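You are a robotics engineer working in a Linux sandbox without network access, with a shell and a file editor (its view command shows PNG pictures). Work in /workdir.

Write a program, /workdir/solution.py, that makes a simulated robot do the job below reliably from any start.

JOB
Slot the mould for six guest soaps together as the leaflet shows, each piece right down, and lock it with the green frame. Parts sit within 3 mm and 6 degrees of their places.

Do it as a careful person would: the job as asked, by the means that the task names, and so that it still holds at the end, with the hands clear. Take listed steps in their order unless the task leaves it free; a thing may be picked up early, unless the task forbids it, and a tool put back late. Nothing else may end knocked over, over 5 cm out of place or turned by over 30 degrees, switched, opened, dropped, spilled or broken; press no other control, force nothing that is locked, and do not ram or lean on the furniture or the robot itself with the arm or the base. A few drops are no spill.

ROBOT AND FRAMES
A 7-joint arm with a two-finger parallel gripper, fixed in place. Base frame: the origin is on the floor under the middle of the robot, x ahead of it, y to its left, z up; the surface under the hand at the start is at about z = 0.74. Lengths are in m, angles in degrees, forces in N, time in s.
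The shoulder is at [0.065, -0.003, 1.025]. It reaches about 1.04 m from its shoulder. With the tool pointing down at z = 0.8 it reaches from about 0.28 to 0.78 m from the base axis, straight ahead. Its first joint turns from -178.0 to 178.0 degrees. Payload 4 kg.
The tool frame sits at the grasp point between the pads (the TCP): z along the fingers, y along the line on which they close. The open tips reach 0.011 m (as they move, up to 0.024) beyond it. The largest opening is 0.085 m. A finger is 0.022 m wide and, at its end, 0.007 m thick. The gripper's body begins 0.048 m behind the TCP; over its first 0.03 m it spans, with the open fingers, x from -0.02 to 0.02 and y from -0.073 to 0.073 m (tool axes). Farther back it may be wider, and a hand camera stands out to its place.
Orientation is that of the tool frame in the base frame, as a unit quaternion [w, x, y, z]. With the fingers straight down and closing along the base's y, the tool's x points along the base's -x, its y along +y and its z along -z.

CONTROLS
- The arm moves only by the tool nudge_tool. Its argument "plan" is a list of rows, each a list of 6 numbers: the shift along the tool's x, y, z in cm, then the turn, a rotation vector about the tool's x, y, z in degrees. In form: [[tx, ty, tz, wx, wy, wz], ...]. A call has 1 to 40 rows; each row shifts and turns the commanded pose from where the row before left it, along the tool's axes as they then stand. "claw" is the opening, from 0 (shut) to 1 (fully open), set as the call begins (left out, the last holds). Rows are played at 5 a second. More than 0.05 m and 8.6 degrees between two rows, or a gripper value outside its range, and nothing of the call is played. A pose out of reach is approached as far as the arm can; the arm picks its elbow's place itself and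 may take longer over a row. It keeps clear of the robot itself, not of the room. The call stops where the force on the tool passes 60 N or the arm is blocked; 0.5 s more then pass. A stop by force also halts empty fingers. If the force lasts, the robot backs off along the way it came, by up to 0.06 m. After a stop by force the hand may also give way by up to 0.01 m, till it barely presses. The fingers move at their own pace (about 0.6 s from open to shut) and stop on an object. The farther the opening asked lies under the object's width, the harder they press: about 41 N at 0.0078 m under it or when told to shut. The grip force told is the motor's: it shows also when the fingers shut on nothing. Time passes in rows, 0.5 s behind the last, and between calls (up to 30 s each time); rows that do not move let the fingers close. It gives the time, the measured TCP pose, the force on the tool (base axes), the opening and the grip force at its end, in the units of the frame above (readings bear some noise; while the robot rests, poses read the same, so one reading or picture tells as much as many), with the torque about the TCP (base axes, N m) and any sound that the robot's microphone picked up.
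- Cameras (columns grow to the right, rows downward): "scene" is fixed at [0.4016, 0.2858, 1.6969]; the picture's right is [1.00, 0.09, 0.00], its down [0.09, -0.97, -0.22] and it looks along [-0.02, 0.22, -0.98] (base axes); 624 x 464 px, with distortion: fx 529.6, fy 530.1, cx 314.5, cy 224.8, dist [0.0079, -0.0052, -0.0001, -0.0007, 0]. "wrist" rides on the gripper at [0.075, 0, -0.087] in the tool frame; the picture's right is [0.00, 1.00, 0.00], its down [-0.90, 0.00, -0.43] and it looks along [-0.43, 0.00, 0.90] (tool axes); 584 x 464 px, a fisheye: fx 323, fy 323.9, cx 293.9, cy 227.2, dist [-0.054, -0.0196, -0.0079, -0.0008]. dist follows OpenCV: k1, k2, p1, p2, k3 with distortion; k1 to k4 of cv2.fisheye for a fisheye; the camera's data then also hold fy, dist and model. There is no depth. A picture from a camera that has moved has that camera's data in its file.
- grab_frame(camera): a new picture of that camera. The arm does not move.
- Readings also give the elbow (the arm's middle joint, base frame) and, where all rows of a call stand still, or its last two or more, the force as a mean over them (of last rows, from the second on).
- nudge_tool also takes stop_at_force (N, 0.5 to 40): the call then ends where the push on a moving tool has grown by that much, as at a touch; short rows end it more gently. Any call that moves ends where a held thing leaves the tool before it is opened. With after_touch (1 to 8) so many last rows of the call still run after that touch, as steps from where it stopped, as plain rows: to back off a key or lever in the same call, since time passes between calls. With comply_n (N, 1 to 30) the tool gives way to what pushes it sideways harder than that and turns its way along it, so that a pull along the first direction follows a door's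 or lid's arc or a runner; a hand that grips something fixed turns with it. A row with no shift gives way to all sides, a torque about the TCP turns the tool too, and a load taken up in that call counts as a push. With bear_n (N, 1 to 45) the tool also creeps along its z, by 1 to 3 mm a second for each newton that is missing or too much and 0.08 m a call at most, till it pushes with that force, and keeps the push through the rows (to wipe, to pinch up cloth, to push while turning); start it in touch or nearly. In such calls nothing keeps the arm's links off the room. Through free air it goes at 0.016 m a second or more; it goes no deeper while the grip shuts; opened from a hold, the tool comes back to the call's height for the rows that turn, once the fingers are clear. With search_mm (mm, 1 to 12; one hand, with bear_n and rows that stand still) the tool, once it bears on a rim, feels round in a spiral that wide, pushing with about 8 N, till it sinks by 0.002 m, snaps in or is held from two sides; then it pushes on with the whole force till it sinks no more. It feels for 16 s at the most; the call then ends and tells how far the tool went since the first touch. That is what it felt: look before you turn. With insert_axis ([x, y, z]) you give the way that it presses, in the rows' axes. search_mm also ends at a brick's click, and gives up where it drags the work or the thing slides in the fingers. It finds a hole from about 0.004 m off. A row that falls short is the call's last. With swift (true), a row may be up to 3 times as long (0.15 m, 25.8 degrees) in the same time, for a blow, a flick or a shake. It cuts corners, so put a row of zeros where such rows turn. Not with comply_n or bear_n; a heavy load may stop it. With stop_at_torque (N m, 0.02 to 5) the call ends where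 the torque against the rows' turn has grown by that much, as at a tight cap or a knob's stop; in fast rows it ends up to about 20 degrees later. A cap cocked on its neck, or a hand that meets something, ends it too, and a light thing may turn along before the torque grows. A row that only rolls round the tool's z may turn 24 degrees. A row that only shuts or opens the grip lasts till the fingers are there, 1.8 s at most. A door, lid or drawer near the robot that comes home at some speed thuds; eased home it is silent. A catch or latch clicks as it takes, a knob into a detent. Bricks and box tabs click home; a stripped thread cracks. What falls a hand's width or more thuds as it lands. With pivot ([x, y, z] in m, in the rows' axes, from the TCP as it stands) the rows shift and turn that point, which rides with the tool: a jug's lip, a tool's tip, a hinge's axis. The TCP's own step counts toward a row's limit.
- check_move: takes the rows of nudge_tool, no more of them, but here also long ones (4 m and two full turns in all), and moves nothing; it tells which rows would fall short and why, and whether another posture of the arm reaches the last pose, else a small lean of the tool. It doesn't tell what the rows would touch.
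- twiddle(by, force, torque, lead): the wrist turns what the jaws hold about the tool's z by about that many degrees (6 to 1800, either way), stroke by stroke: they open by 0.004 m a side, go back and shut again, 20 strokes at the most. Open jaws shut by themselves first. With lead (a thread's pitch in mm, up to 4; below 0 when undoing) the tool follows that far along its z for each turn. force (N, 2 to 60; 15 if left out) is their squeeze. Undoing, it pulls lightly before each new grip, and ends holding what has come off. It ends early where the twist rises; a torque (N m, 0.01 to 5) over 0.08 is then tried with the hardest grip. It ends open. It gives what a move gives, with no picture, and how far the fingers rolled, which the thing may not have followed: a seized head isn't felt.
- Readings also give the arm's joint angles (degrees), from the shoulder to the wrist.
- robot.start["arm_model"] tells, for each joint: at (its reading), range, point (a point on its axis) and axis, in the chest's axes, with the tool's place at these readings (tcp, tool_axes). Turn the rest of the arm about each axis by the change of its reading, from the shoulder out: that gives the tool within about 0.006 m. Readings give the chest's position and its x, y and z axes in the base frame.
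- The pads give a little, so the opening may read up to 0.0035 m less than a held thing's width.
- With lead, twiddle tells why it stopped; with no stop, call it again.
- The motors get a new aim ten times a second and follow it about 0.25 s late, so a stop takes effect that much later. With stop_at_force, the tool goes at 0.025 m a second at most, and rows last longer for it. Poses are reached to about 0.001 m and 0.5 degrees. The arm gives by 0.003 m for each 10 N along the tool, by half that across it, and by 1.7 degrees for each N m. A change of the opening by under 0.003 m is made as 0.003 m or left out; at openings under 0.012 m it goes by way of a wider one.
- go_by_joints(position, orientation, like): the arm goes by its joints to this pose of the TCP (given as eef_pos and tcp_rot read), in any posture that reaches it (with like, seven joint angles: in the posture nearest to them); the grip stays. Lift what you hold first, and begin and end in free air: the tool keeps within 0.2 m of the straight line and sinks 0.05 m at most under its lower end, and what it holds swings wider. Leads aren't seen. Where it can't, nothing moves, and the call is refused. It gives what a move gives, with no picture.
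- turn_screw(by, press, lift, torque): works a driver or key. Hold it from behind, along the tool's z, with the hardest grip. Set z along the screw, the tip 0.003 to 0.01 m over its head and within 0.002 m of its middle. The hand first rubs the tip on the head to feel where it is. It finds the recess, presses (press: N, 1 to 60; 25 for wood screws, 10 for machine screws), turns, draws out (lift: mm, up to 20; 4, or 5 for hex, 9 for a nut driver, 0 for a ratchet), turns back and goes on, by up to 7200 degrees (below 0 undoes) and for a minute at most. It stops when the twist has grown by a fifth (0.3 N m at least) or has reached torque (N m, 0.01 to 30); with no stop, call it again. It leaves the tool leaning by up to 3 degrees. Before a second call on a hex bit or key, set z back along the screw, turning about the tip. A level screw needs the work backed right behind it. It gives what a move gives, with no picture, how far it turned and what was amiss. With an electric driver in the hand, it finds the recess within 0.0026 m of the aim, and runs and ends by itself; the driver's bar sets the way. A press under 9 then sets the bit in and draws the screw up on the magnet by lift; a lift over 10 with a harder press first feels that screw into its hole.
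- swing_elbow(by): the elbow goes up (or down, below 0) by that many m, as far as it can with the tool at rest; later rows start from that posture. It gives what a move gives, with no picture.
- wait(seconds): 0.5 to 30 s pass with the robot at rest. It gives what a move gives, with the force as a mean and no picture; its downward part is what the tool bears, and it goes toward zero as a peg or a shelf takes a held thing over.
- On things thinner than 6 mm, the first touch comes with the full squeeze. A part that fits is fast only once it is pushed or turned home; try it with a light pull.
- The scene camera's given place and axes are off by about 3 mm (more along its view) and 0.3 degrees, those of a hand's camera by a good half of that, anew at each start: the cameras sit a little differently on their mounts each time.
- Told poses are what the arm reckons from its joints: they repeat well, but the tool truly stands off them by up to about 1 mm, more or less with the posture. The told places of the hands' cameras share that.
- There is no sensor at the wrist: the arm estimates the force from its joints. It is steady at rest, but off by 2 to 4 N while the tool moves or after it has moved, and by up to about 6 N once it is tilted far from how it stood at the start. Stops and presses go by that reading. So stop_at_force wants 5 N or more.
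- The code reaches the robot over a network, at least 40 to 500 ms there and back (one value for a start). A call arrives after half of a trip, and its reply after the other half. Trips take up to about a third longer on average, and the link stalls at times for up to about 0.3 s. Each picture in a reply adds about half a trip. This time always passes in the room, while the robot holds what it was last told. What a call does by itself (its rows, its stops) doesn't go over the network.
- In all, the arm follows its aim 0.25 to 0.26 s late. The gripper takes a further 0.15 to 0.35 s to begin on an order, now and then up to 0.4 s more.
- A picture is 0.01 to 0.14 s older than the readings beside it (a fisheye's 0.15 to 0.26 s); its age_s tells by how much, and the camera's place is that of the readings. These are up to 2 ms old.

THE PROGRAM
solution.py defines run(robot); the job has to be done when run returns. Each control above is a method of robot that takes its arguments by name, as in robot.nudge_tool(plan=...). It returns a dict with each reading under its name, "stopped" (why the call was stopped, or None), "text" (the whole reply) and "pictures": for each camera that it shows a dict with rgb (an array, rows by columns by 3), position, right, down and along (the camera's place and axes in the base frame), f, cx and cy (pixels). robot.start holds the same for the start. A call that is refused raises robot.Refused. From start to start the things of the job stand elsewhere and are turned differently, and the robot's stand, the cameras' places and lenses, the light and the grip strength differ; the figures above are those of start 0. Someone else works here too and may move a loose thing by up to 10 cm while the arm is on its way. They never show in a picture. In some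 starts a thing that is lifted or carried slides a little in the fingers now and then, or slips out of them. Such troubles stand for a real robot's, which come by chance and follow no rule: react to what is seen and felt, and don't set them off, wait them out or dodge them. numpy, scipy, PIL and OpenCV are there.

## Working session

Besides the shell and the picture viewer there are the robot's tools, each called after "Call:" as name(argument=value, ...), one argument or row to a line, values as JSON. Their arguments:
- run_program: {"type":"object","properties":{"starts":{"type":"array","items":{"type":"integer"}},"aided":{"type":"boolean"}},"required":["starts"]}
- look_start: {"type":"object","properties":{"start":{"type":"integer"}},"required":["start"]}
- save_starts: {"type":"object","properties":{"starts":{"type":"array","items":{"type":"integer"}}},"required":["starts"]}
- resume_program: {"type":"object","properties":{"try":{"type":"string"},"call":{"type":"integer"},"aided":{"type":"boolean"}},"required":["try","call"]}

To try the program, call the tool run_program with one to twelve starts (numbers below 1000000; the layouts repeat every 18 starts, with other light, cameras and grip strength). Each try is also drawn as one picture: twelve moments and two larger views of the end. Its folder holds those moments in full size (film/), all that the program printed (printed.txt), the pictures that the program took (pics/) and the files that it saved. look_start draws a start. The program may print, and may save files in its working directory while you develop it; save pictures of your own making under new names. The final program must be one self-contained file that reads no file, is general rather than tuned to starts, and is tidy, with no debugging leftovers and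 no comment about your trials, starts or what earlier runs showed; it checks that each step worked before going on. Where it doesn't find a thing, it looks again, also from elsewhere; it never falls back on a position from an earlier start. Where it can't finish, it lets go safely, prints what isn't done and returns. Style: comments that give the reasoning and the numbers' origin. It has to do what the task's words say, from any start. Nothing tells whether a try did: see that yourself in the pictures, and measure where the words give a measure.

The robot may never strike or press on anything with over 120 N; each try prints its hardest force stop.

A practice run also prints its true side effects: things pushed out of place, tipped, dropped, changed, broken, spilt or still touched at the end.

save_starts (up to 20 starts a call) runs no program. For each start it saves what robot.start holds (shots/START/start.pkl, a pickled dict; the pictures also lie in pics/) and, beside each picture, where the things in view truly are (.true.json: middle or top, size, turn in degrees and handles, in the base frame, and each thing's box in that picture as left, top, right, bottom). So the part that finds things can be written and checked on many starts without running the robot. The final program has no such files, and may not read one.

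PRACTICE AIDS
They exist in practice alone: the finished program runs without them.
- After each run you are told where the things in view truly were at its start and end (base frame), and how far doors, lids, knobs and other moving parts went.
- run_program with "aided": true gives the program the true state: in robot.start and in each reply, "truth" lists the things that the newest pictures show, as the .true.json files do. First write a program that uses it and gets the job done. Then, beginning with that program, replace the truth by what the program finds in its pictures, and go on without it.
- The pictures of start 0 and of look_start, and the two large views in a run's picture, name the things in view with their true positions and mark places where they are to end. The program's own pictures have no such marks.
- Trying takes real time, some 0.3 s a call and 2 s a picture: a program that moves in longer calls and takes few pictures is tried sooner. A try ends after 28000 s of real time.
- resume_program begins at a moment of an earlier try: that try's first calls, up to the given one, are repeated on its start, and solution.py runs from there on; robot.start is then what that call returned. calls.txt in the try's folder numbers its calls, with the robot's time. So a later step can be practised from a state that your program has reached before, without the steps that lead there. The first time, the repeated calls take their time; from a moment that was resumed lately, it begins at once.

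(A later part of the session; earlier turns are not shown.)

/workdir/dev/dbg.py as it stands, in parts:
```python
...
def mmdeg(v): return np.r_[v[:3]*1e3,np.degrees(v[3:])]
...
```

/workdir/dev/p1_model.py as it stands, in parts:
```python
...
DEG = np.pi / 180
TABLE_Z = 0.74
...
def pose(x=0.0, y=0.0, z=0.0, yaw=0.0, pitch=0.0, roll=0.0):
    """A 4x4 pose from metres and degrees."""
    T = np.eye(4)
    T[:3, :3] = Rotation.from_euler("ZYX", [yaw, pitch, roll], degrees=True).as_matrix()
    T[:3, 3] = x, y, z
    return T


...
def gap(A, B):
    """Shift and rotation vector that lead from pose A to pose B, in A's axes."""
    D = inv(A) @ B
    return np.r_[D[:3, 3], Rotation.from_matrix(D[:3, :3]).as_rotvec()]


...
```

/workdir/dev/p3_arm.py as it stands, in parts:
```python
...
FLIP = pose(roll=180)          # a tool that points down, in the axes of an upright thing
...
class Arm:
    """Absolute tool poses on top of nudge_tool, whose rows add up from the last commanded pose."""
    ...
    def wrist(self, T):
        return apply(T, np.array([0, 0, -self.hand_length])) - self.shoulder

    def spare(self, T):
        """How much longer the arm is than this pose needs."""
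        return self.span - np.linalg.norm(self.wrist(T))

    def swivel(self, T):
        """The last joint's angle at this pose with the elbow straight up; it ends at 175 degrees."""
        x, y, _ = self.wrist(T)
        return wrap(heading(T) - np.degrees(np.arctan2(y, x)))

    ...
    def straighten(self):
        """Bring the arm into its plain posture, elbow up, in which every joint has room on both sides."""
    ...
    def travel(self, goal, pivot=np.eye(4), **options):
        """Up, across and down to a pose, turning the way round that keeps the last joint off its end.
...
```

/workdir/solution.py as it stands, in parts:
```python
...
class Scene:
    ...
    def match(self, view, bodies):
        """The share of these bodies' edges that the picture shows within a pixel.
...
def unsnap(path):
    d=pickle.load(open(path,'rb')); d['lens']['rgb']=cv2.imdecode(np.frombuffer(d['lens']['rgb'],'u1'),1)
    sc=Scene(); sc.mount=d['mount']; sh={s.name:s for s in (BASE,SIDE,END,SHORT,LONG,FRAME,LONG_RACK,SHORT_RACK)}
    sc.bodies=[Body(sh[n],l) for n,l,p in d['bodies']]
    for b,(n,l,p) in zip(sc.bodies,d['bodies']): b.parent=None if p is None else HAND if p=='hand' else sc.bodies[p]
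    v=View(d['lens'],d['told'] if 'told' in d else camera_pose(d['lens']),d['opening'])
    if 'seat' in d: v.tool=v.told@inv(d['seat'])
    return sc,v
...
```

```bash
cd /workdir; sed -n 300,560p dev/p4_job.py
```

```text
            thing.local = pose(*(self.arm.tool - start)[:2, 3]) @ thing.local
            self.let_go()
            if not self.settle(self.arm.look(), thing, turn=5):
                self.find(thing)

    # ------------------------------------------------------------ handling

    def spot(self, view, piece):
        """Fit a piece that is about to be gripped; tells whether it stands where it was last seen."""
        if piece.parent is self.base:
            return self.settle(view, self.base)
        if piece is self.frame:
            return self.settle(view, piece)
        before = piece.local
        self.scene.search(view, piece, spread(5, 3, 0, 0, 0, 1))
        self.scene.fit([view], {piece: (IN_RACK, level(piece.local, before[2, 3]))})
        share = self.scene.match(view, [piece])
        say("   spot", piece.shape.name, "match %.2f" % share, mmdeg(gap(before, piece.local)), vs_truth(self, piece, view))  #DBG
        snap(self, view, "spot")  #DBG
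        return share > 0.4

    def close_on(self, piece, hold):
        """Look at a piece from just above, go down and shut the fingers; tells whether they hold it."""
        self.arm.travel(raised(piece.world() @ hold, 0.04), claw=OPEN / 0.085)
        if not self.spot(self.arm.look(), piece):
            if piece.chain()[-1] not in (self.base, self.frame):
                raise Unfinished(f"a {piece.shape.name} has left its rack")
            self.find(piece.chain()[-1])
            return False
        grasp = piece.world() @ hold
        self.arm.move(raised(grasp, 0.03))
        self.arm.trim()
        if self.arm.move(grasp, step=0.005, stop_at_force=10):
            self.arm.grip(0)
            say("   width %.4f" % self.arm.opening, self.arm.reading["grip_force"], self.arm.reading["wrist_force"])  #DBG
            if self.gripping(piece):
                return True
        self.let_go()
        return False

    def gripping(self, piece):
        return -3.5 * MM < self.arm.opening - FITS[piece.shape].thickness < 2 * MM

    def let_go(self):
        self.arm.grip(OPEN)
        self.arm.move(raised(self.arm.aim, 0.045), step=0.015)

    def pick(self, piece, hold):
        if not self.close_on(piece, hold):
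            return False
        # The pads square the piece up between them; within their plane it stays as it stood.
        self.seats.pop(piece, None)
        self.held, self.origin = piece, piece.world()
        squared = gap(inv(hold), inv(self.arm.tool) @ piece.world()) * (FITS[piece.shape].slides > 0)
        self.anchor = inv(hold) @ twist(squared)
        piece.parent, piece.local = HAND, self.anchor
        self.arm.move(raised(self.arm.aim, 0.025), step=0.008)
        return True

    def watch_held(self, view):
        """Fit the held piece. The pads fix it across the closing line; within their plane it may slide."""
        piece = self.held
        if not self.gripping(piece):
            raise Dropped
        limits, leeway = FITS[piece.shape].slides, FITS[piece.shape].leeway
        tries = []
        # Near its last place first; then wherever the 24 mm long pads could still hold it.
        for sunk, scales, loose in ((0, [[0, 0, 0.25, 0, 0, 0]], 0), (0.01, [1, 0.4], [0.15, 0.15, 1, 1, 1, 1])):
            piece.local = self.anchor @ pose(z=-sunk)
            for scale in scales:
                self.scene.search(view, piece, limits * scale)
            self.scene.fit([view], {piece: (leeway + limits * loose, self.anchor)}, radii=(3, 2, 1.5, 1.5))
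            tries.append((self.scene.match(view, [piece]), piece.local))
        near, far = tries
        piece.local = far[1] if far[0] > near[0] + 0.1 else near[1]
        slid = gap(self.anchor, piece.local) * (limits > 0)
        say("   held", ["%.2f" % t[0] for t in tries], mmdeg(gap(self.anchor, piece.local)), "w %.4f" % self.arm.opening, vs_truth(self, piece, view), "SLID" * int(np.linalg.norm(slid[:3]) > 2.5 * MM))  #DBG
        if (np.abs(slid) > spread(1.5, 1.5, 1.5, 1, 1, 1)).any():
            self.anchor = self.anchor @ twist(slid)

    def drift(self, piece, seat):
        """How far the parts that receive the piece stand off their places: x and y at its two ends."""
        fit = FITS[piece.shape]
        if fit.guide is None:
            return np.zeros((2, 2))
        guides = [p for p in self.seats if p.shape is fit.guide]
        drifts = []
        for mark in apply(seat, fit.marks):
            guide = min(guides, key=lambda p: np.linalg.norm(self.seats[p][:2, 3] - mark[:2]))
            drifts.append(apply(inv(seat) @ guide.local @ inv(self.seats[guide]), mark)[:2])
        drifts = np.reshape(drifts - fit.marks[:, :2], (2, -1, 2)).mean(1)
        drifts[:, 1] += (drifts[:, 1] - drifts[:, 1].mean()) * (fit.half / fit.marks[0, 0] - 1)
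        return drifts

    def insert(self, piece, seat):
        """Lower the held piece into its seat; tells whether it got there.

        Nothing is chamfered and the play is under a millimetre, about the arm's own step. So the piece
        goes in one end first, that end shifted clear of its wall; then it is shifted back to bring the
        other end clear, and levelled. Each of these steps is a light touch that a picture checks. If the
        piece was caught on a rim, it is lifted out and tried again a little to one side.
        """
        fit = FITS[piece.shape]
        # The end that the camera sees best goes first.
        lead_end = pose(yaw=0 if (inv(self.anchor) @ CAMERA)[0, 3] > 0 else 180)
        seat = seat @ lead_end
        tips = np.array([[fit.half, 0, 0], [-fit.half, 0, 0]])

        def tool_at(heights, offset=(0, 0, 0), by=slice(None)):
            offset = np.r_[rest[by].mean(), self.drift(piece, seat)[:, 1]] + offset
            return self.base.local @ seat @ stance(fit.half, offset, heights) @ lead_end @ inv(piece.local)

        def ends_seen(least=0.2):
            view = self.arm.look()
            self.watch_held(view)
            if not self.settle(view, self.base, reach=4, turn=1.5, least=least):
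                raise Moved
            ends = apply(inv(self.base.local @ seat) @ piece.world(view.tool) @ lead_end, tips) - tips
            ends[:, :2] -= self.drift(piece, seat)
            say("      seen x", ends[:, 0] * 1e3, "y", ends[:, 1] * 1e3, "z", ends[:, 2] * 1e3, "F", self.arm.reading["wrist_force"], "drift", self.drift(piece, seat).T.ravel() * 1e3)  #DBG
            return ends

        rim = fit.rims[0]
        low, high = rim - DIP, rim + CLEAR
        # Each stage: the lengthwise shift, the ends that come down on a rim, their heights before and after.
        stages = [(-fit.lead, [0], (high, high + DIP + CLEAR), (low, high)), (fit.lead, [1], (low, high), (low, low))]
        stages += [(0, [0, 1], (r + CLEAR,) * 2, (r - DIP,) * 2) for r in fit.rims[1:]]
        rest = self.drift(piece, seat)[:, 0]
        self.arm.travel(tool_at((rim + 0.025,) * 2), pivot=piece.local)
        ends_seen(least=0.5)
        fails, sense = [0] * len(stages), [1] * len(stages)
        n, aside = 0, np.zeros(2)
        while n < len(stages):
            if fails[n] == len(DITHER) or any(map(self.tipped, self.sides())):
                return False
            shift, entering, before, after = stages[n]
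            along, across = np.multiply(DITHER[fails[n]], MM)
            # The second end is tried round the line on which the first went in.
            aside = aside * (n == 1) + across * sense[n] * np.array([n != 1, 1])
            offset = np.r_[shift + along * (np.sign(shift) or 1), aside]
            self.arm.move(tool_at(before, offset, entering), step=0.004, stop_at_force=12)
            if n == 0:
                self.arm.trim()
                ends_seen()
                rest = self.drift(piece, seat)[:, 0]
            self.arm.move(tool_at(after, offset, entering), step=0.002, stop_at_force=8)
            say("PECK", piece.shape.name, n, fails, offset * 1e3)  #DBG
            ends = ends_seen()
            entered, sunk = (ends[:, 2] < np.add(after, 0.45 * DIP)).all(), after[0]
            if entered and n == 1 and piece.shape in (END, SHORT):
                # An end that missed its groove is not caught: it pushes the light side out by the 2.15 mm
                # that it should reach into the groove, and would tip it further down.
                sunk = rim - 0.012
                self.arm.move(tool_at((sunk, sunk)), step=0.003, stop_at_force=8)
                ends_seen()
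                say("      pushed", (self.drift(piece, seat)[:, 0] - rest) * [1e3, -1e3])  #DBG
                entered = ((self.drift(piece, seat)[:, 0] - rest) * [1, -1]).max() < 1.2 * MM
            if entered:
                n += 1
                continue
            say("   FAILED")  #DBG
            if fails[n] == 0:
                sense[n] = -np.sign(ends[entering, 1].mean())
            fails[n] += 1
            n -= n == 1
            self.arm.move(raised(self.arm.aim, stages[n][2][0] - sunk), step=0.004)
        self.arm.move(tool_at((min(after[0], fit.release + 5 * MM),) * 2), step=0.004, stop_at_force=12)
        self.arm.move(tool_at((fit.release,) * 2), step=0.002, stop_at_force=12)
        say("HOME", piece.shape.name)  #DBG
        return (ends_seen()[:, 2] < max(fit.release, 0) + 1.8 * MM).all()

    def is_home(self, piece):
        """Look at a piece from above and from aside, and tell whether it stands right down in its seat."""
        views = [self.arm.look()]
        here = self.arm.aim
        inward = np.sign((inv(here) @ self.base.local)[1, 3] or 1)
        self.arm.travel(raised(here, TABLE_Z + 0.15 - here[2, 3]) @ pose(y=0.06 * inward))
        views.append(self.arm.look())
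        if not self.settle(views[1], self.base, least=0.4):
            self.find(self.base)
            return False
        free = self.beliefs(self.base)
        free[piece] = (spread(2, 2, 3, 2, 2, 1), self.seats[piece])
        self.scene.fit(views, free, radii=(6, 4, 3, 2, 1.5, 1.5), slack=spread(*[0.15] * 3, *[0.02] * 3))
        off = apply(inv(self.seats[piece]) @ piece.local, piece.shape.points) - piece.shape.points
        say("CHECK", piece.shape.name, "match", ["%.2f" % self.scene.match(v, [piece]) for v in views], mmdeg(gap(self.seats[piece], piece.local)), "rise %.1f" % (off[:, 2].max() * 1e3), "lean", np.array([mmdeg(gap(self.seats[p], p.local))[3] for p in self.sides()]), vs_truth(self, piece, views[1]))  #DBG
        snap(self, views[0], "check")  #DBG
        snap(self, views[1], "check")  #DBG
        return True

    def put_back(self):
        """Set the held piece down where it was taken from."""
        say("PUT BACK")  #DBG
        piece = self.held
        self.arm.travel(raised(self.origin @ inv(piece.local), 0.04), pivot=piece.local)
        self.watch_held(self.arm.look())
        self.arm.move(raised(self.origin @ inv(piece.local), 0.016), step=0.008, stop_at_force=8)
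        self.arm.trim()
        self.arm.move(raised(self.origin @ inv(piece.local), -MM), step=0.003, stop_at_force=8)
        piece.parent, piece.local, self.held = None, piece.world(self.arm.tool), None
        self.let_go()

    def place(self, piece, seat):
        for _ in range(3):
            try:
                if self.insert(piece, seat):
                    return True
            except Moved:
                say("MOVED")  #DBG
                self.find(self.base)
            if any(map(self.tipped, self.sides())):
                break
        return False

    def fit_next(self, shape):
        loose = [p for p in self.pieces if p.shape is shape and p not in self.seats]
        for _ in range(4):
            for side in filter(self.tipped, self.sides()):
                self.stand_up(side)
            if self.seats:
                self.bring_near()
            (cost, hold, seat), piece = min(((self.plan(p, self.free_seats(shape)), p) for p in loose),
                                            key=lambda o: o[0][0])
            say("==", shape.name, "cost %.1f" % cost, "clock", self.arm.reading["clock"])  #DBG
            if not self.pick(piece, hold):
                continue
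            if not self.place(piece, seat):
                self.put_back()
                continue
            piece.local, piece.parent = inv(self.base.local) @ piece.world(self.arm.tool), self.base
            piece.local = level(piece.local, seat[2, 3])
            self.seats[piece], self.held = seat, None
            self.let_go()
            if self.is_home(piece):
                return
        raise Unfinished(f"a {shape.name} did not go in")

    def do(self):
        self.arm.straighten()
        self.arm.grip(OPEN)
        self.find(self.base)
        self.calibrate()
        self.find(self.frame)
        for rack in self.racks:
            self.take_stock(rack)
        for shape, seats in STEPS:
            for _ in seats:
                self.fit_next(shape)
        self.arm.move(self.arm.within_reach(raised(self.arm.aim, 0.05)))


def run(robot):
    job = Job(robot)
    try:
        job.do()
    except Unfinished as reason:
        print("Not done:", reason)
    except Dropped:
        print("DROPPED", job.arm.reading["text"])
        snap(job, job.arm.look(), "drop"); job.arm.look("scene")
        job.arm.move(raised(job.arm.aim, 0.08)); snap(job, job.arm.look(), "drop")
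```

```bash
cd /workdir; cat dev/t11.py; python3 dev/t11.py 2>&1 | tail -30; cat dev/t12.py; cat dev/t10.py; cat dev/v.py
```

```text
import re,glob,numpy as np
np.set_printoptions(suppress=True,precision=1,linewidth=170)
def arr(s): return np.array([float(v) for v in re.findall(r'-?\d+\.?\d*(?:e-?\d+)?',s)])
rows={}
for d in sorted(glob.glob('/workdir/runs/01[5-9]_*')+glob.glob('/workdir/runs/0[2-9][0-9]_*')):
    L=[l for l in open(d+'/printed.txt')]; prev=None; tag=None; stop=False
    for i,l in enumerate(L):
        if 'stopped:' in l: stop=True
        m=re.search(r'(PECK|HOME) (\w+)( divider)? ?(\d)?',l)
        if m: tag=(m.group(1),m.group(2),m.group(4))
        m=re.search(r'seen x \[(.*?)\] y \[(.*?)\] z \[(.*?)\] F \[(.*?)\] drift \[(.*?)\]',l)
        if m:
            F=arr(m.group(4)); z=arr(m.group(3))
            if tag:
                failed='FAILED' in L[i+1]
                rows.setdefault((tag[0],tag[1],failed),[]).append((F[2]-prev[2],stop,arr(m.group(1)).mean()+arr(m.group(5))[:2].mean(),z.max()))
            prev=F; tag=None; stop=False
for k in sorted(rows):
    r=rows[k]; print(k,len(r),np.sort([x[0] for x in r]) if k[2] or k[0]=='HOME' else np.sort([x[0] for x in r])[-8:],'stops',sum(x[1] for x in r))
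    if k[0]=='HOME': print('     x',np.sort([x[2] for x in r]),'\n     z',np.sort([x[3] for x in r]))
('HOME', 'end', False) 21 [-1.1 -0.8 -0.8 -0.6 -0.1  0.1  0.3  0.4  0.8  1.4  2.1  2.4  3.1  3.5  3.5  4.   5.3  6.6  7.1 14.8 18.2] stops 1
     x [-2.7 -2.2 -2.1 -2.1 -2.1 -1.9 -0.5 -0.2 -0.   0.   0.2  0.3  0.4  0.5  0.5  0.6  0.7  0.8  0.8  1.3  3.2] 
     z [-1.  -0.8 -0.7 -0.5  1.3  1.3  2.3  2.4  2.5  6.2  7.2  7.2  7.3  7.5  7.6  7.6  7.9  7.9  8.   9.   9. ]
('HOME', 'frame', False) 5 [2.  2.2 2.4 4.2 4.7] stops 0
     x [-0.8 -0.4 -0.3 -0.1  0.3] 
     z [0.1 0.2 0.6 0.7 0.8]
('HOME', 'long', False) 7 [2.6 2.9 3.2 4.  4.2 4.5 4.7] stops 0
     x [-1.  -0.5 -0.1  1.   1.8  1.9  1.9] 
     z [0.2 0.3 0.5 0.7 1.4 2.9 3.3]
('HOME', 'short', False) 13 [-1.  -0.7  0.1  0.2  0.3  0.3  0.4  1.4  3.2  3.5  5.2  5.4  5.5] stops 0
     x [-1.1 -0.6 -0.2 -0.  -0.   0.   0.1  0.3  0.5  0.6  0.7  0.9  1.9] 
     z [-6.2 -5.6  0.1  0.2  0.4  0.5  0.6  3.1  6.4  6.6  6.9  7.3  7.8]
('HOME', 'side', False) 20 [2.4 2.5 2.7 2.8 2.8 2.9 2.9 3.  3.  3.1 3.1 3.1 3.2 3.7 4.  4.2 4.3 4.6 5.2 5.7] stops 0
     x [-0.4 -0.4 -0.3 -0.2 -0.1  0.   0.   0.1  0.1  0.2  0.2  0.2  0.2  0.2  0.3  0.4  0.4  0.5  0.5  0.6] 
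     z [-0.2 -0.2 -0.1 -0.1 -0.1 -0.1 -0.  -0.   0.   0.1  0.1  0.1  0.2  0.2  0.2  0.3  0.3  0.5  0.5  0.6]
('PECK', 'end', False) 99 [1.5 1.6 1.7 1.9 2.2 4.3 4.9 6.2] stops 0
('PECK', 'end', True) 68 [-5.2 -2.  -1.6 -1.5 -1.5 -1.4 -1.3 -1.2 -1.2 -1.2 -1.2 -1.1 -1.1 -1.1 -1.1 -1.  -0.9 -0.9 -0.9 -0.8 -0.8 -0.8 -0.7 -0.7 -0.7 -0.6 -0.5 -0.5 -0.5 -0.5 -0.4 -0.4 -0.4
 -0.4 -0.3 -0.3 -0.3 -0.3 -0.2 -0.2 -0.1  0.   0.1  0.2  0.2  0.3  0.3  0.3  0.5  0.6  0.8  1.1  1.1  1.2  1.5  1.7  3.6  3.9  4.2  5.1  5.2  5.2  5.4  5.4  5.5  6.4
  6.7  6.7] stops 3
('PECK', 'frame', False) 10 [-1.  -0.4 -0.4  0.   0.1  0.2  0.3  0.7] stops 0
('PECK', 'long', False) 22 [0.6 0.7 0.7 1.  1.2 1.2 1.4 1.5] stops 0
('PECK', 'long', True) 2 [-0.2  4.4] stops 0
('PECK', 'short', False) 26 [0.1 0.2 0.2 0.3 0.4 0.5 1.  1.1] stops 0
('PECK', 'side', False) 41 [1.  1.1 1.2 1.2 1.5 1.5 1.7 1.9] stops 0
('PECK', 'side', True) 5 [2.5 2.9 3.8 5.3 6. ] stops 0
import sys
for f in ('p1_model','p2_vision','p3_arm','dbg','p4_job'): exec(open(f'/workdir/dev/{f}.py').read())
class R:
    Refused=Exception
def world(n):
    r=R(); r.start=pickle.load(open(f'/workdir/shots/{n}/start.pkl','rb')); j=Job(r)
    T=json.load(open(glob.glob(f'/workdir/shots/{n}/pics/*scene.true.json')[0]))
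    T=T if isinstance(T,list) else T['things']
    g=lambda name:[t for t in T if t['name']==name]
    b=g('mould base')[0]; j.base.local=pose(*b['centre'][:2],.74,b['yaw'])
    f=g('clamping frame')[0]; j.frame.local=pose(*f['centre'][:2],.74,f['yaw'])
    l=np.array(g('long divider')[0]['centre'][:2]); ss=sorted([np.array(t['centre'][:2]) for t in g('mould side')],key=lambda c:np.linalg.norm(c-l))
    d=l-ss[0]; yaw=np.degrees(np.arctan2(d[1],d[0]))-90
    j.racks[0].local=pose(*l,.74,yaw)@pose(y=-.044)
    e=np.mean([t['centre'][:2] for t in g('mould end')],0); s=np.mean([t['centre'][:2] for t in g('short divider')],0); d=s-e
    j.racks[1].local=pose(*(e+s)/2,.74,np.degrees(np.arctan2(d[1],d[0]))-90)
    for p in j.pieces[:-1]: p.local,p.parent=p.world(),None
    return j,r,T
if __name__=='__main__':
  for n in range(18):
    try: j,r,T=world(n)
    except Exception as e: print(n,'ERR',e); continue
    p=r.start['pictures']['scene']; v=View(p,camera_pose(p),.085)
    # table edge along 45 deg through the frame
    u=np.array([1,1])/2**.5; w=np.array([-1,1])/2**.5
    fa,fb=j.frame.local[:2,3]@u,j.frame.local[:2,3]@w
    A=np.arange(.3,.7,.002); best=[]
    for db in np.arange(-.2,.2,.02):
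        P=np.c_[A[:,None]*u+(fb+db)*w,np.full(len(A),.74)]; px=v.project(apply(inv(v.told),P)).astype(np.float32)
        L=cv2.remap(v.likeness(v.rgb,BLUE,.13).astype(np.float32),px[None],None,1)[0]>0.5
        L=np.convolve(L,np.ones(4),'valid')==4
        if L.any(): best.append(A[L.argmax()])
    edge=np.percentile(best,30)
    ab=lambda b:'%.3f %+.3f %+4.0f'%(b.local[:2,3]@u,b.local[:2,3]@w,wrap(2*(heading(b.local)+45))/2)
    res=[]
    for ml in (0,10,15):
        def oor(place): return max([0]+[min(j.strain(raised(place@seat@hold,FITS[s].rims[0]+.015)) for hold,lean in j.holds(s) if abs(lean)<=ml) for s,ss in STEPS for seat in ss])
        fixed=[b for b in j.scene.bodies if b not in (j.base,j.frame)]
        if oor(j.base.local)<2: res.append('   -      '); continue
        sh=next((s for s in j.shifts() if oor(pose(*s)@j.base.local)==0 and j.room(j.base,s,fixed)>.004),None)
        res.append('%3.0f(%+4.0f) '%(np.linalg.norm(sh)*1e3,j.room(j.base,sh,[j.frame])*1e3))
    print('%2d'%n,'edge %.3f'%edge,'| base',ab(j.base),'| frame',ab(j.frame),'| L',ab(j.racks[0])[:12],'| S',ab(j.racks[1])[:12],'|',*res)
  print(j.arm.span,j.arm.shoulder,j.arm.hand_length)
import sys,time,cProfile,pstats
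for f in ('p1_model','p2_vision','p3_arm','dbg','p4_job'): exec(open(f'/workdir/dev/{f}.py').read())
snap=lambda *a:None
def job_from(path):
    sc,v=unsnap(path)
    j=Job.__new__(Job); j.scene=sc; b=sc.bodies; j.base=b[0]; j.racks=b[1:3]; j.pieces=b[3:]; j.frame=b[-1]; j.seats={}; j.held=None
    for p in j.pieces:
        if p.parent is j.base:
            cands=[s@pose(yaw=a) for k,ss in STEPS if k is p.shape for s in ss for a in (0,180)]
            j.seats[p]=min(cands,key=lambda s:np.linalg.norm(gap(s,p.local)*[1,1,1,.1,.1,.1]))
        if p.parent is HAND: j.held=p; j.anchor=p.local
    class A: opening=v.opening
    j.arm=A()
    return j,v
if __name__=='__main__':
    j,v=job_from('/workdir/runs/017_start5/snap059.pkl')
    pr=cProfile.Profile(); t=time.process_time(); w=time.time(); pr.enable()
    j.watch_held(v); j.settle(v,j.base,4,1.5,0.2)
    pr.disable(); print(time.process_time()-t,time.time()-w)
    pstats.Stats(pr).sort_stats('cumtime').print_stats(14)
import sys
for f in ('p1_model','p2_vision','dbg'): exec(open(f'/workdir/dev/{f}.py').read())
run=glob.glob('/workdir/runs/'+(sys.argv[1] if '_' in sys.argv[1] else '%03d_*'%int(sys.argv[1])))[0]
k=float(sys.argv[2]); ims=[]
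crop=[int(c) for c in os.environ.get('CROP','0,584,0,464').split(',')]
for n in sys.argv[3:]:
    raw=n.endswith('r'); n=int(n.rstrip('r'))
    sc,v=unsnap((glob.glob(f'{run}/snap{n:03d}.pkl')+glob.glob(f'{run}/*/snap{n:03d}.pkl'))[0])
    if raw: sc.bodies=[]
    im=overlay(sc,v,k)[int(crop[2]*k):int(crop[3]*k),int(crop[0]*k):int(crop[1]*k)]
    ims.append(cv2.putText(im.copy(),str(n),(5,25),0,.8,(255,255,255),2))
c=int(os.environ.get('COLS',len(ims)))
while len(ims)%c: ims.append(ims[0]*0)
cv2.imwrite('/workdir/pics/a.png',np.vstack([np.hstack(ims[i:i+c]) for i in range(0,len(ims),c)]))
```

```bash
cd /workdir; cp solution.py /tmp/solution_018.py; cat dev/p1_model.py dev/p2_vision.py dev/p3_arm.py dev/dbg.py > solution.py; cat >> solution.py <<'EOF'

def run(robot):
    arm = Arm(robot)
    arm.straighten()
    x, y, _ = arm.wrist(arm.tool)
    b = np.arctan2(y, x) / DEG
    def rows(goal):
        out, here = [], arm.aim
        r = gap(here, goal)
        return [[float(v) for v in np.r_[r[:3] * 100, r[3:] / DEG]]]
    for r, az, turn in ((0.55, 0, 90), (0.55, 90, 90), (0.55, -90, -90), (0.55, 180, 90), (0.4, 0, -90), (0.9, 90, 90)):
        goal = pose(*arm.shoulder[:2], TABLE_Z + 0.15, yaw=b) @ pose(x=r, yaw=az) @ pose(pitch=-60) @ pose(yaw=turn) @ FLIP
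        t0 = arm.reading["clock"]
        rep = robot.check_move(plan=rows(goal))
        print(r, az, turn, "spare %.3f swivel %.0f" % (arm.spare(goal), arm.swivel(goal)), {k: v for k, v in rep.items() if k not in ("pictures",)})
    for r, az, turn in ((0.55, 0, 90), (0.55, 90, 90), (0.55, -90, -90)):
        goal = pose(*arm.shoulder[:2], TABLE_Z + 0.15, yaw=b) @ pose(x=r, yaw=az) @ pose(pitch=-60) @ pose(yaw=turn) @ FLIP
        ok = arm.travel(goal)
        print("went", ok, arm.reading["joint angles"], mmdeg(gap(goal, arm.tool)), arm.reading["wrist_force"], arm.reading["elbow"])
    ok = arm.travel(pose(*arm.shoulder[:2], TABLE_Z + 0.2, yaw=b) @ pose(x=0.5) @ FLIP)
    print("went", ok, arm.reading["joint angles"])
EOF
```

```text
(no output)
```

Call:
run_program(
  starts=[8],
)

```text
start 8: the program ran to its end; ended at 15 s after 11 calls; force stops 0; side effects: none; picture: runs/019_start8/film.png
truly, at the start (base frame, m): mould base middle [0.507, 0.486, 0.748], turned -130.0 degrees; mould side middle [0.218, 0.616, 0.773], turned -135.0 degrees; mould side middle [0.249, 0.585, 0.773], turned -135.0 degrees; mould end middle [0.485, 0.263, 0.769], turned -45.0 degrees; mould end middle [0.571, 0.35, 0.769], turned -45.0 degrees; short divider middle [0.518, 0.231, 0.769], turned -45.0 degrees; short divider middle [0.604, 0.317, 0.769], turned -45.0 degrees; long divider middle [0.282, 0.552, 0.77], turned 45.0 degrees; clamping frame middle [0.333, 0.357, 0.757], turned -38.0 degrees; new wick middle [0.014, 0.707, 0.756], turned -45.0 degrees
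truly, at the end (base frame, m): mould base middle [0.507, 0.486, 0.748], turned -130.0 degrees; mould side middle [0.218, 0.616, 0.773], turned -135.0 degrees; mould side middle [0.249, 0.585, 0.773], turned -135.0 degrees; mould end middle [0.485, 0.263, 0.769], turned -45.0 degrees; mould end middle [0.571, 0.35, 0.769], turned -45.0 degrees; short divider middle [0.518, 0.231, 0.769], turned -45.0 degrees; short divider middle [0.604, 0.317, 0.769], turned -45.0 degrees; long divider middle [0.282, 0.552, 0.77], turned 45.0 degrees; clamping frame middle [0.333, 0.357, 0.757], turned -38.0 degrees; scrap tray middle [0.162, 0.771, 0.751], turned -45.0 degrees; new wick middle [0.014, 0.707, 0.756], turned -45.0 degrees
ach': ''}
0.55 180 90 spare -0.083 swivel -90 {'stopped': None, 'text': 'would fall short: row 1 (row 1: joint 6 at its end (1 is at the shoulder); short by 0.092 m and 80.0 degrees; no clear posture reaches the last pose from here)', 'would fall short': 'row 1 (row 1: joint 6 at its end (1 is at the shoulder); short by 0.092 m and 80.0 degrees; no clear posture reaches the last pose from here)'}
0.4 0 -90 spare 0.602 swivel -90 {'stopped': None, 'text': 'would fall short: row 1 (row 1: joint 4 at its end (1 is at the shoulder); short by 0.05 m and 48.0 degrees; no clear posture reaches the last pose from here; it does with the tool turned by [-23.0, -4.0, -18.0] degrees about the base axes)', 'would fall short': 'row 1 (row 1: joint 4 at its end (1 is at the shoulder); short by 0.05 m and 48.0 degrees; no clear posture reaches the last pose from here; it does with the tool turned by [-23.0, -4.0, -18.0] degrees about the base axes)'}
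0.9 90 90 spare -0.204 swivel -163 {'stopped': None, 'text': 'would fall short: row 1 (row 1: joint 4 at its end (1 is at the shoulder); short by 0.159 m and 34.0 degrees; no clear posture reaches the last pose from here)', 'would fall short': 'row 1 (row 1: joint 4 at its end (1 is at the shoulder); short by 0.159 m and 34.0 degrees; no clear posture reaches the last pose from here)'}
went True [70.8, 37.4, -2.6, 137.9, -0.6, -55.2, 91.9] [ 0.21 -0.29 -1.7   0.24  0.07 -0.04] [-0.4, -0.9, -0.2] [0.149, 0.2401, 1.3588]
   stopped:  [-0.5, 1.6, 0.4] ['out of reach, approached as far as the arm can: row 21 (row 21: joint 5, 6 at its end (1 is at the shoulder); short by 0.007 m and 3.0 degrees)'] [99.6, 79.1, 44.2, 27.6, -175.2, -117.5, 149.1]
went False [99.6, 79.1, 44.2, 27.6, -175.2, -117.5, 149.1] [ 11.88  -1.77  -3.06   0.28 127.88 -74.25] [-0.5, 1.6, 0.4] [-0.002, 0.409, 1.1002]
   stopped:  [0.3, 2.2, -0.6] ['out of reach, approached as far as the arm can: row 4 (row 4: joint 5, 6 at its end (1 is at the shoulder); short by 0.003 m and 4.0 degrees)'] [97.6, 76.8, 40.8, 28.6, -176.4, -117.1, 144.9]
went False [97.6, 76.8, 40.8, 28.6, -176.4, -117.1, 144.9] [  14.64   -2.21    4.62  -42.19   -5.98 -154.6 ] [0.3, 2.2, -0.6] [0.012, 0.4081, 1.1169]
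   stopped:  [0.8, 1.9, 0.0] ['out of reach, approached as far as the arm can: row 1 (row 1: joint 5, 6 at its end (1 is at the shoulder); short by 0.009 m and 0.0 degrees)'] [97.9, 74.8, 40.3, 29.9, -175.4, -117.1, 145.5]
went False [97.9, 74.8, 40.3, 29.9, -175.4, -117.1, 145.5]
```

```bash
cd /workdir; head -4 runs/019_start8/printed.txt | cut -c1-420; python3 - <<'EOF'
import pickle,numpy as np
np.set_printoptions(suppress=True,precision=3,linewidth=160)
s=pickle.load(open('shots/8/start.pkl','rb'))
m=s['arm_model']
for k,v in m.items(): print(k,np.array(v) if not isinstance(v,(str,dict)) else v)
print(s['joint angles'],s['chest position'],s['chest axes'])
EOF
```

```text
straightened [72.2, 19.3, -1.1, 78.6, 0.4, 82.1, 89.6] 1.8 None
0.55 0 90 spare 0.453 swivel 90 {'stopped': None, 'text': 'every row is in reach', 'every row is in reach': ''}
0.55 90 90 spare 0.123 swivel -154 {'stopped': None, 'text': 'every row is in reach', 'every row is in reach': ''}
0.55 -90 -90 spare 0.123 swivel 154 {'stopped': None, 'text': 'every row is in reach', 'every row is in reach': ''}
at [ 73.16  16.63   0.51  88.97  -0.12  74.35 107.28]
range [[-175.  175.]
 [-126.  126.]
 [-175.  175.]
 [   2.  145.]
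 [-175.  175.]
 [-117.  117.]
 [-175.  175.]]
point [[ 0.06   0.    -0.128]
 [ 0.065 -0.002  0.   ]
 [ 0.089  0.054  0.202]
 [ 0.1    0.114  0.403]
 [ 0.154  0.307  0.347]
 [ 0.184  0.405  0.319]
 [ 0.184  0.405  0.151]]
axis [[ 0.     0.     1.   ]
 [-0.957  0.29   0.   ]
 [-0.083 -0.274 -0.958]
 [-0.955  0.298 -0.003]
 [-0.287 -0.919  0.269]
 [-0.955  0.298 -0.001]
 [-0.001 -0.001  1.   ]]
slides [False False False False False False False]
tcp [0.184 0.405 0.009]
tool_axes [[-1.     0.001 -0.001]
 [ 0.001  1.     0.001]
 [ 0.001  0.001 -1.   ]]
[73.2, 16.6, 0.5, 89.0, -0.1, 74.4, 107.3] [-0.0001, 0.0001, 1.0249] [[1.0, 0.0004, 0.0], [-0.0004, 1.0, 0.0], [0.0, 0.0, 1.0]]
```

```bash
cd /workdir; cp /tmp/solution_018.py solution.py; cat > dev/t13.py <<'EOF'
import sys
for f in ('p1_model','p2_vision','dbg'): exec(open(f'/workdir/dev/{f}.py').read())
res={}
for d in sorted(glob.glob('/workdir/runs/01[678]_*')):
    sn=sorted(glob.glob(d+'/snap*.pkl')+glob.glob(d+'/*/snap*.pkl'))
    ck=[s for s in sn if pickle.load(open(s,'rb'))['tag']=='check']
    for a,b in zip(ck[::2],ck[1::2]):
        sc,v1=unsnap(a); _,v2=unsnap(b)
        P=[p for p in sc.bodies if p.parent is sc.bodies[0]]
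        m=[max(sc.match(v,[p]) for v in (v1,v2)) for p in P]
        for p,x in zip(P,m): res.setdefault((p.shape.name,len(P)),[]).append(x)
for k in sorted(res): print(k,np.sort(res[k]))
EOF
python3 dev/t13.py; grep -h CHECK runs/01[78]_*/printed.txt | awk '{for(i=1;i<=NF;i++) if($i=="rise") printf "%s:%s ", $2,$(i+1)}'
```

```text
('end', 3) [0.97 0.97 0.98 0.98 0.98 0.98 0.99 0.99]
('end', 4) [0.51 0.67 0.84 0.84 0.89 0.91 0.95 0.96 0.96 0.97 0.98 1.  ]
('end', 5) [0.67 0.73 0.85 0.87 0.91 0.92 0.92 0.96 0.98 0.98 0.99 1.  ]
('end', 6) [0.79 0.79 0.8  0.82 0.87 0.87 0.91 0.91 0.95 0.96 0.96 0.99]
('end', 7) [0.82 0.87 0.9  0.9  0.92 0.97 0.97 1.   1.   1.  ]
('end', 8) [0.58 0.83 0.84 0.88 0.88 0.9  0.91 0.92 0.95 0.96]
('frame', 8) [0.81 0.84 0.84 0.84 0.87]
('long divider', 7) [0.96 0.98 0.99 1.   1.  ]
('long divider', 8) [0.98 0.99 0.99 1.   1.  ]
('short divider', 5) [0.98 0.99 0.99 1.   1.   1.  ]
('short divider', 6) [0.96 0.98 0.98 0.99 0.99 0.99 1.   1.   1.   1.   1.   1.  ]
('short divider', 7) [0.8  0.82 0.89 0.95 0.95 0.96 0.96 0.96 0.97 1.  ]
('short divider', 8) [0.82 0.82 0.89 0.89 0.9  0.95 0.96 0.96 0.98 0.98]
('side', 1) [0.89 0.92 0.93 0.94 0.95 0.95 0.96 0.98 0.98 0.98]
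('side', 2) [0.93 0.93 0.93 0.94 0.94 0.96 0.97 0.98 0.98 0.98 0.99 1.   1.   1.   1.   1.   1.   1.   1.   1.  ]
('side', 3) [0.19 0.26 0.69 0.86 0.92 0.92 0.95 0.97 0.97 0.98 0.99 0.99 0.99 0.99 1.   1.  ]
('side', 4) [0.89 0.89 0.9  0.91 0.96 0.97 0.97 0.98 0.98 0.98 0.99 0.99]
('side', 5) [0.82 0.87 0.89 0.92 0.94 0.95 0.95 0.95 0.95 0.97 0.97 0.98]
('side', 6) [0.8  0.84 0.89 0.89 0.92 0.93 0.93 0.95 0.95 0.96 0.96 0.98]
('side', 7) [0.85 0.89 0.89 0.93 0.93 0.94 0.95 0.95 0.95 0.97]
('side', 8) [0.79 0.83 0.86 0.87 0.87 0.9  0.92 0.96 0.97 0.98]
14]:-0.0 23]:0.6 33]:0.7 43]:0.7 53]:0.6 63]:0.4 73]:0.5 82]:0.1 14]:-0.1 23]:0.1 33]:0.6 43]:0.8 53]:0.2 74]:-0.1 84]:0.4 93]:-0.0 14]:0.1 25]:0.5 41]:0.5 53]:1.4 63]:0.0 73]:-0.0 83]:0.6 92]:-0.0 14]:0.4 25]:0.5 35]:1.0 45]:1.0 55]:0.5 65]:0.2 75]:0.5 84]:0.2 16]:0.7 29]:1.2 39]:1.1 49]:-0.1 59]:0.5 69]:-0.2 96]:0.7 105]:-0.1 14]:0.1 27]:0.6 37]:0.1 49]:0.7 59]:0.6 69]:0.4 
```

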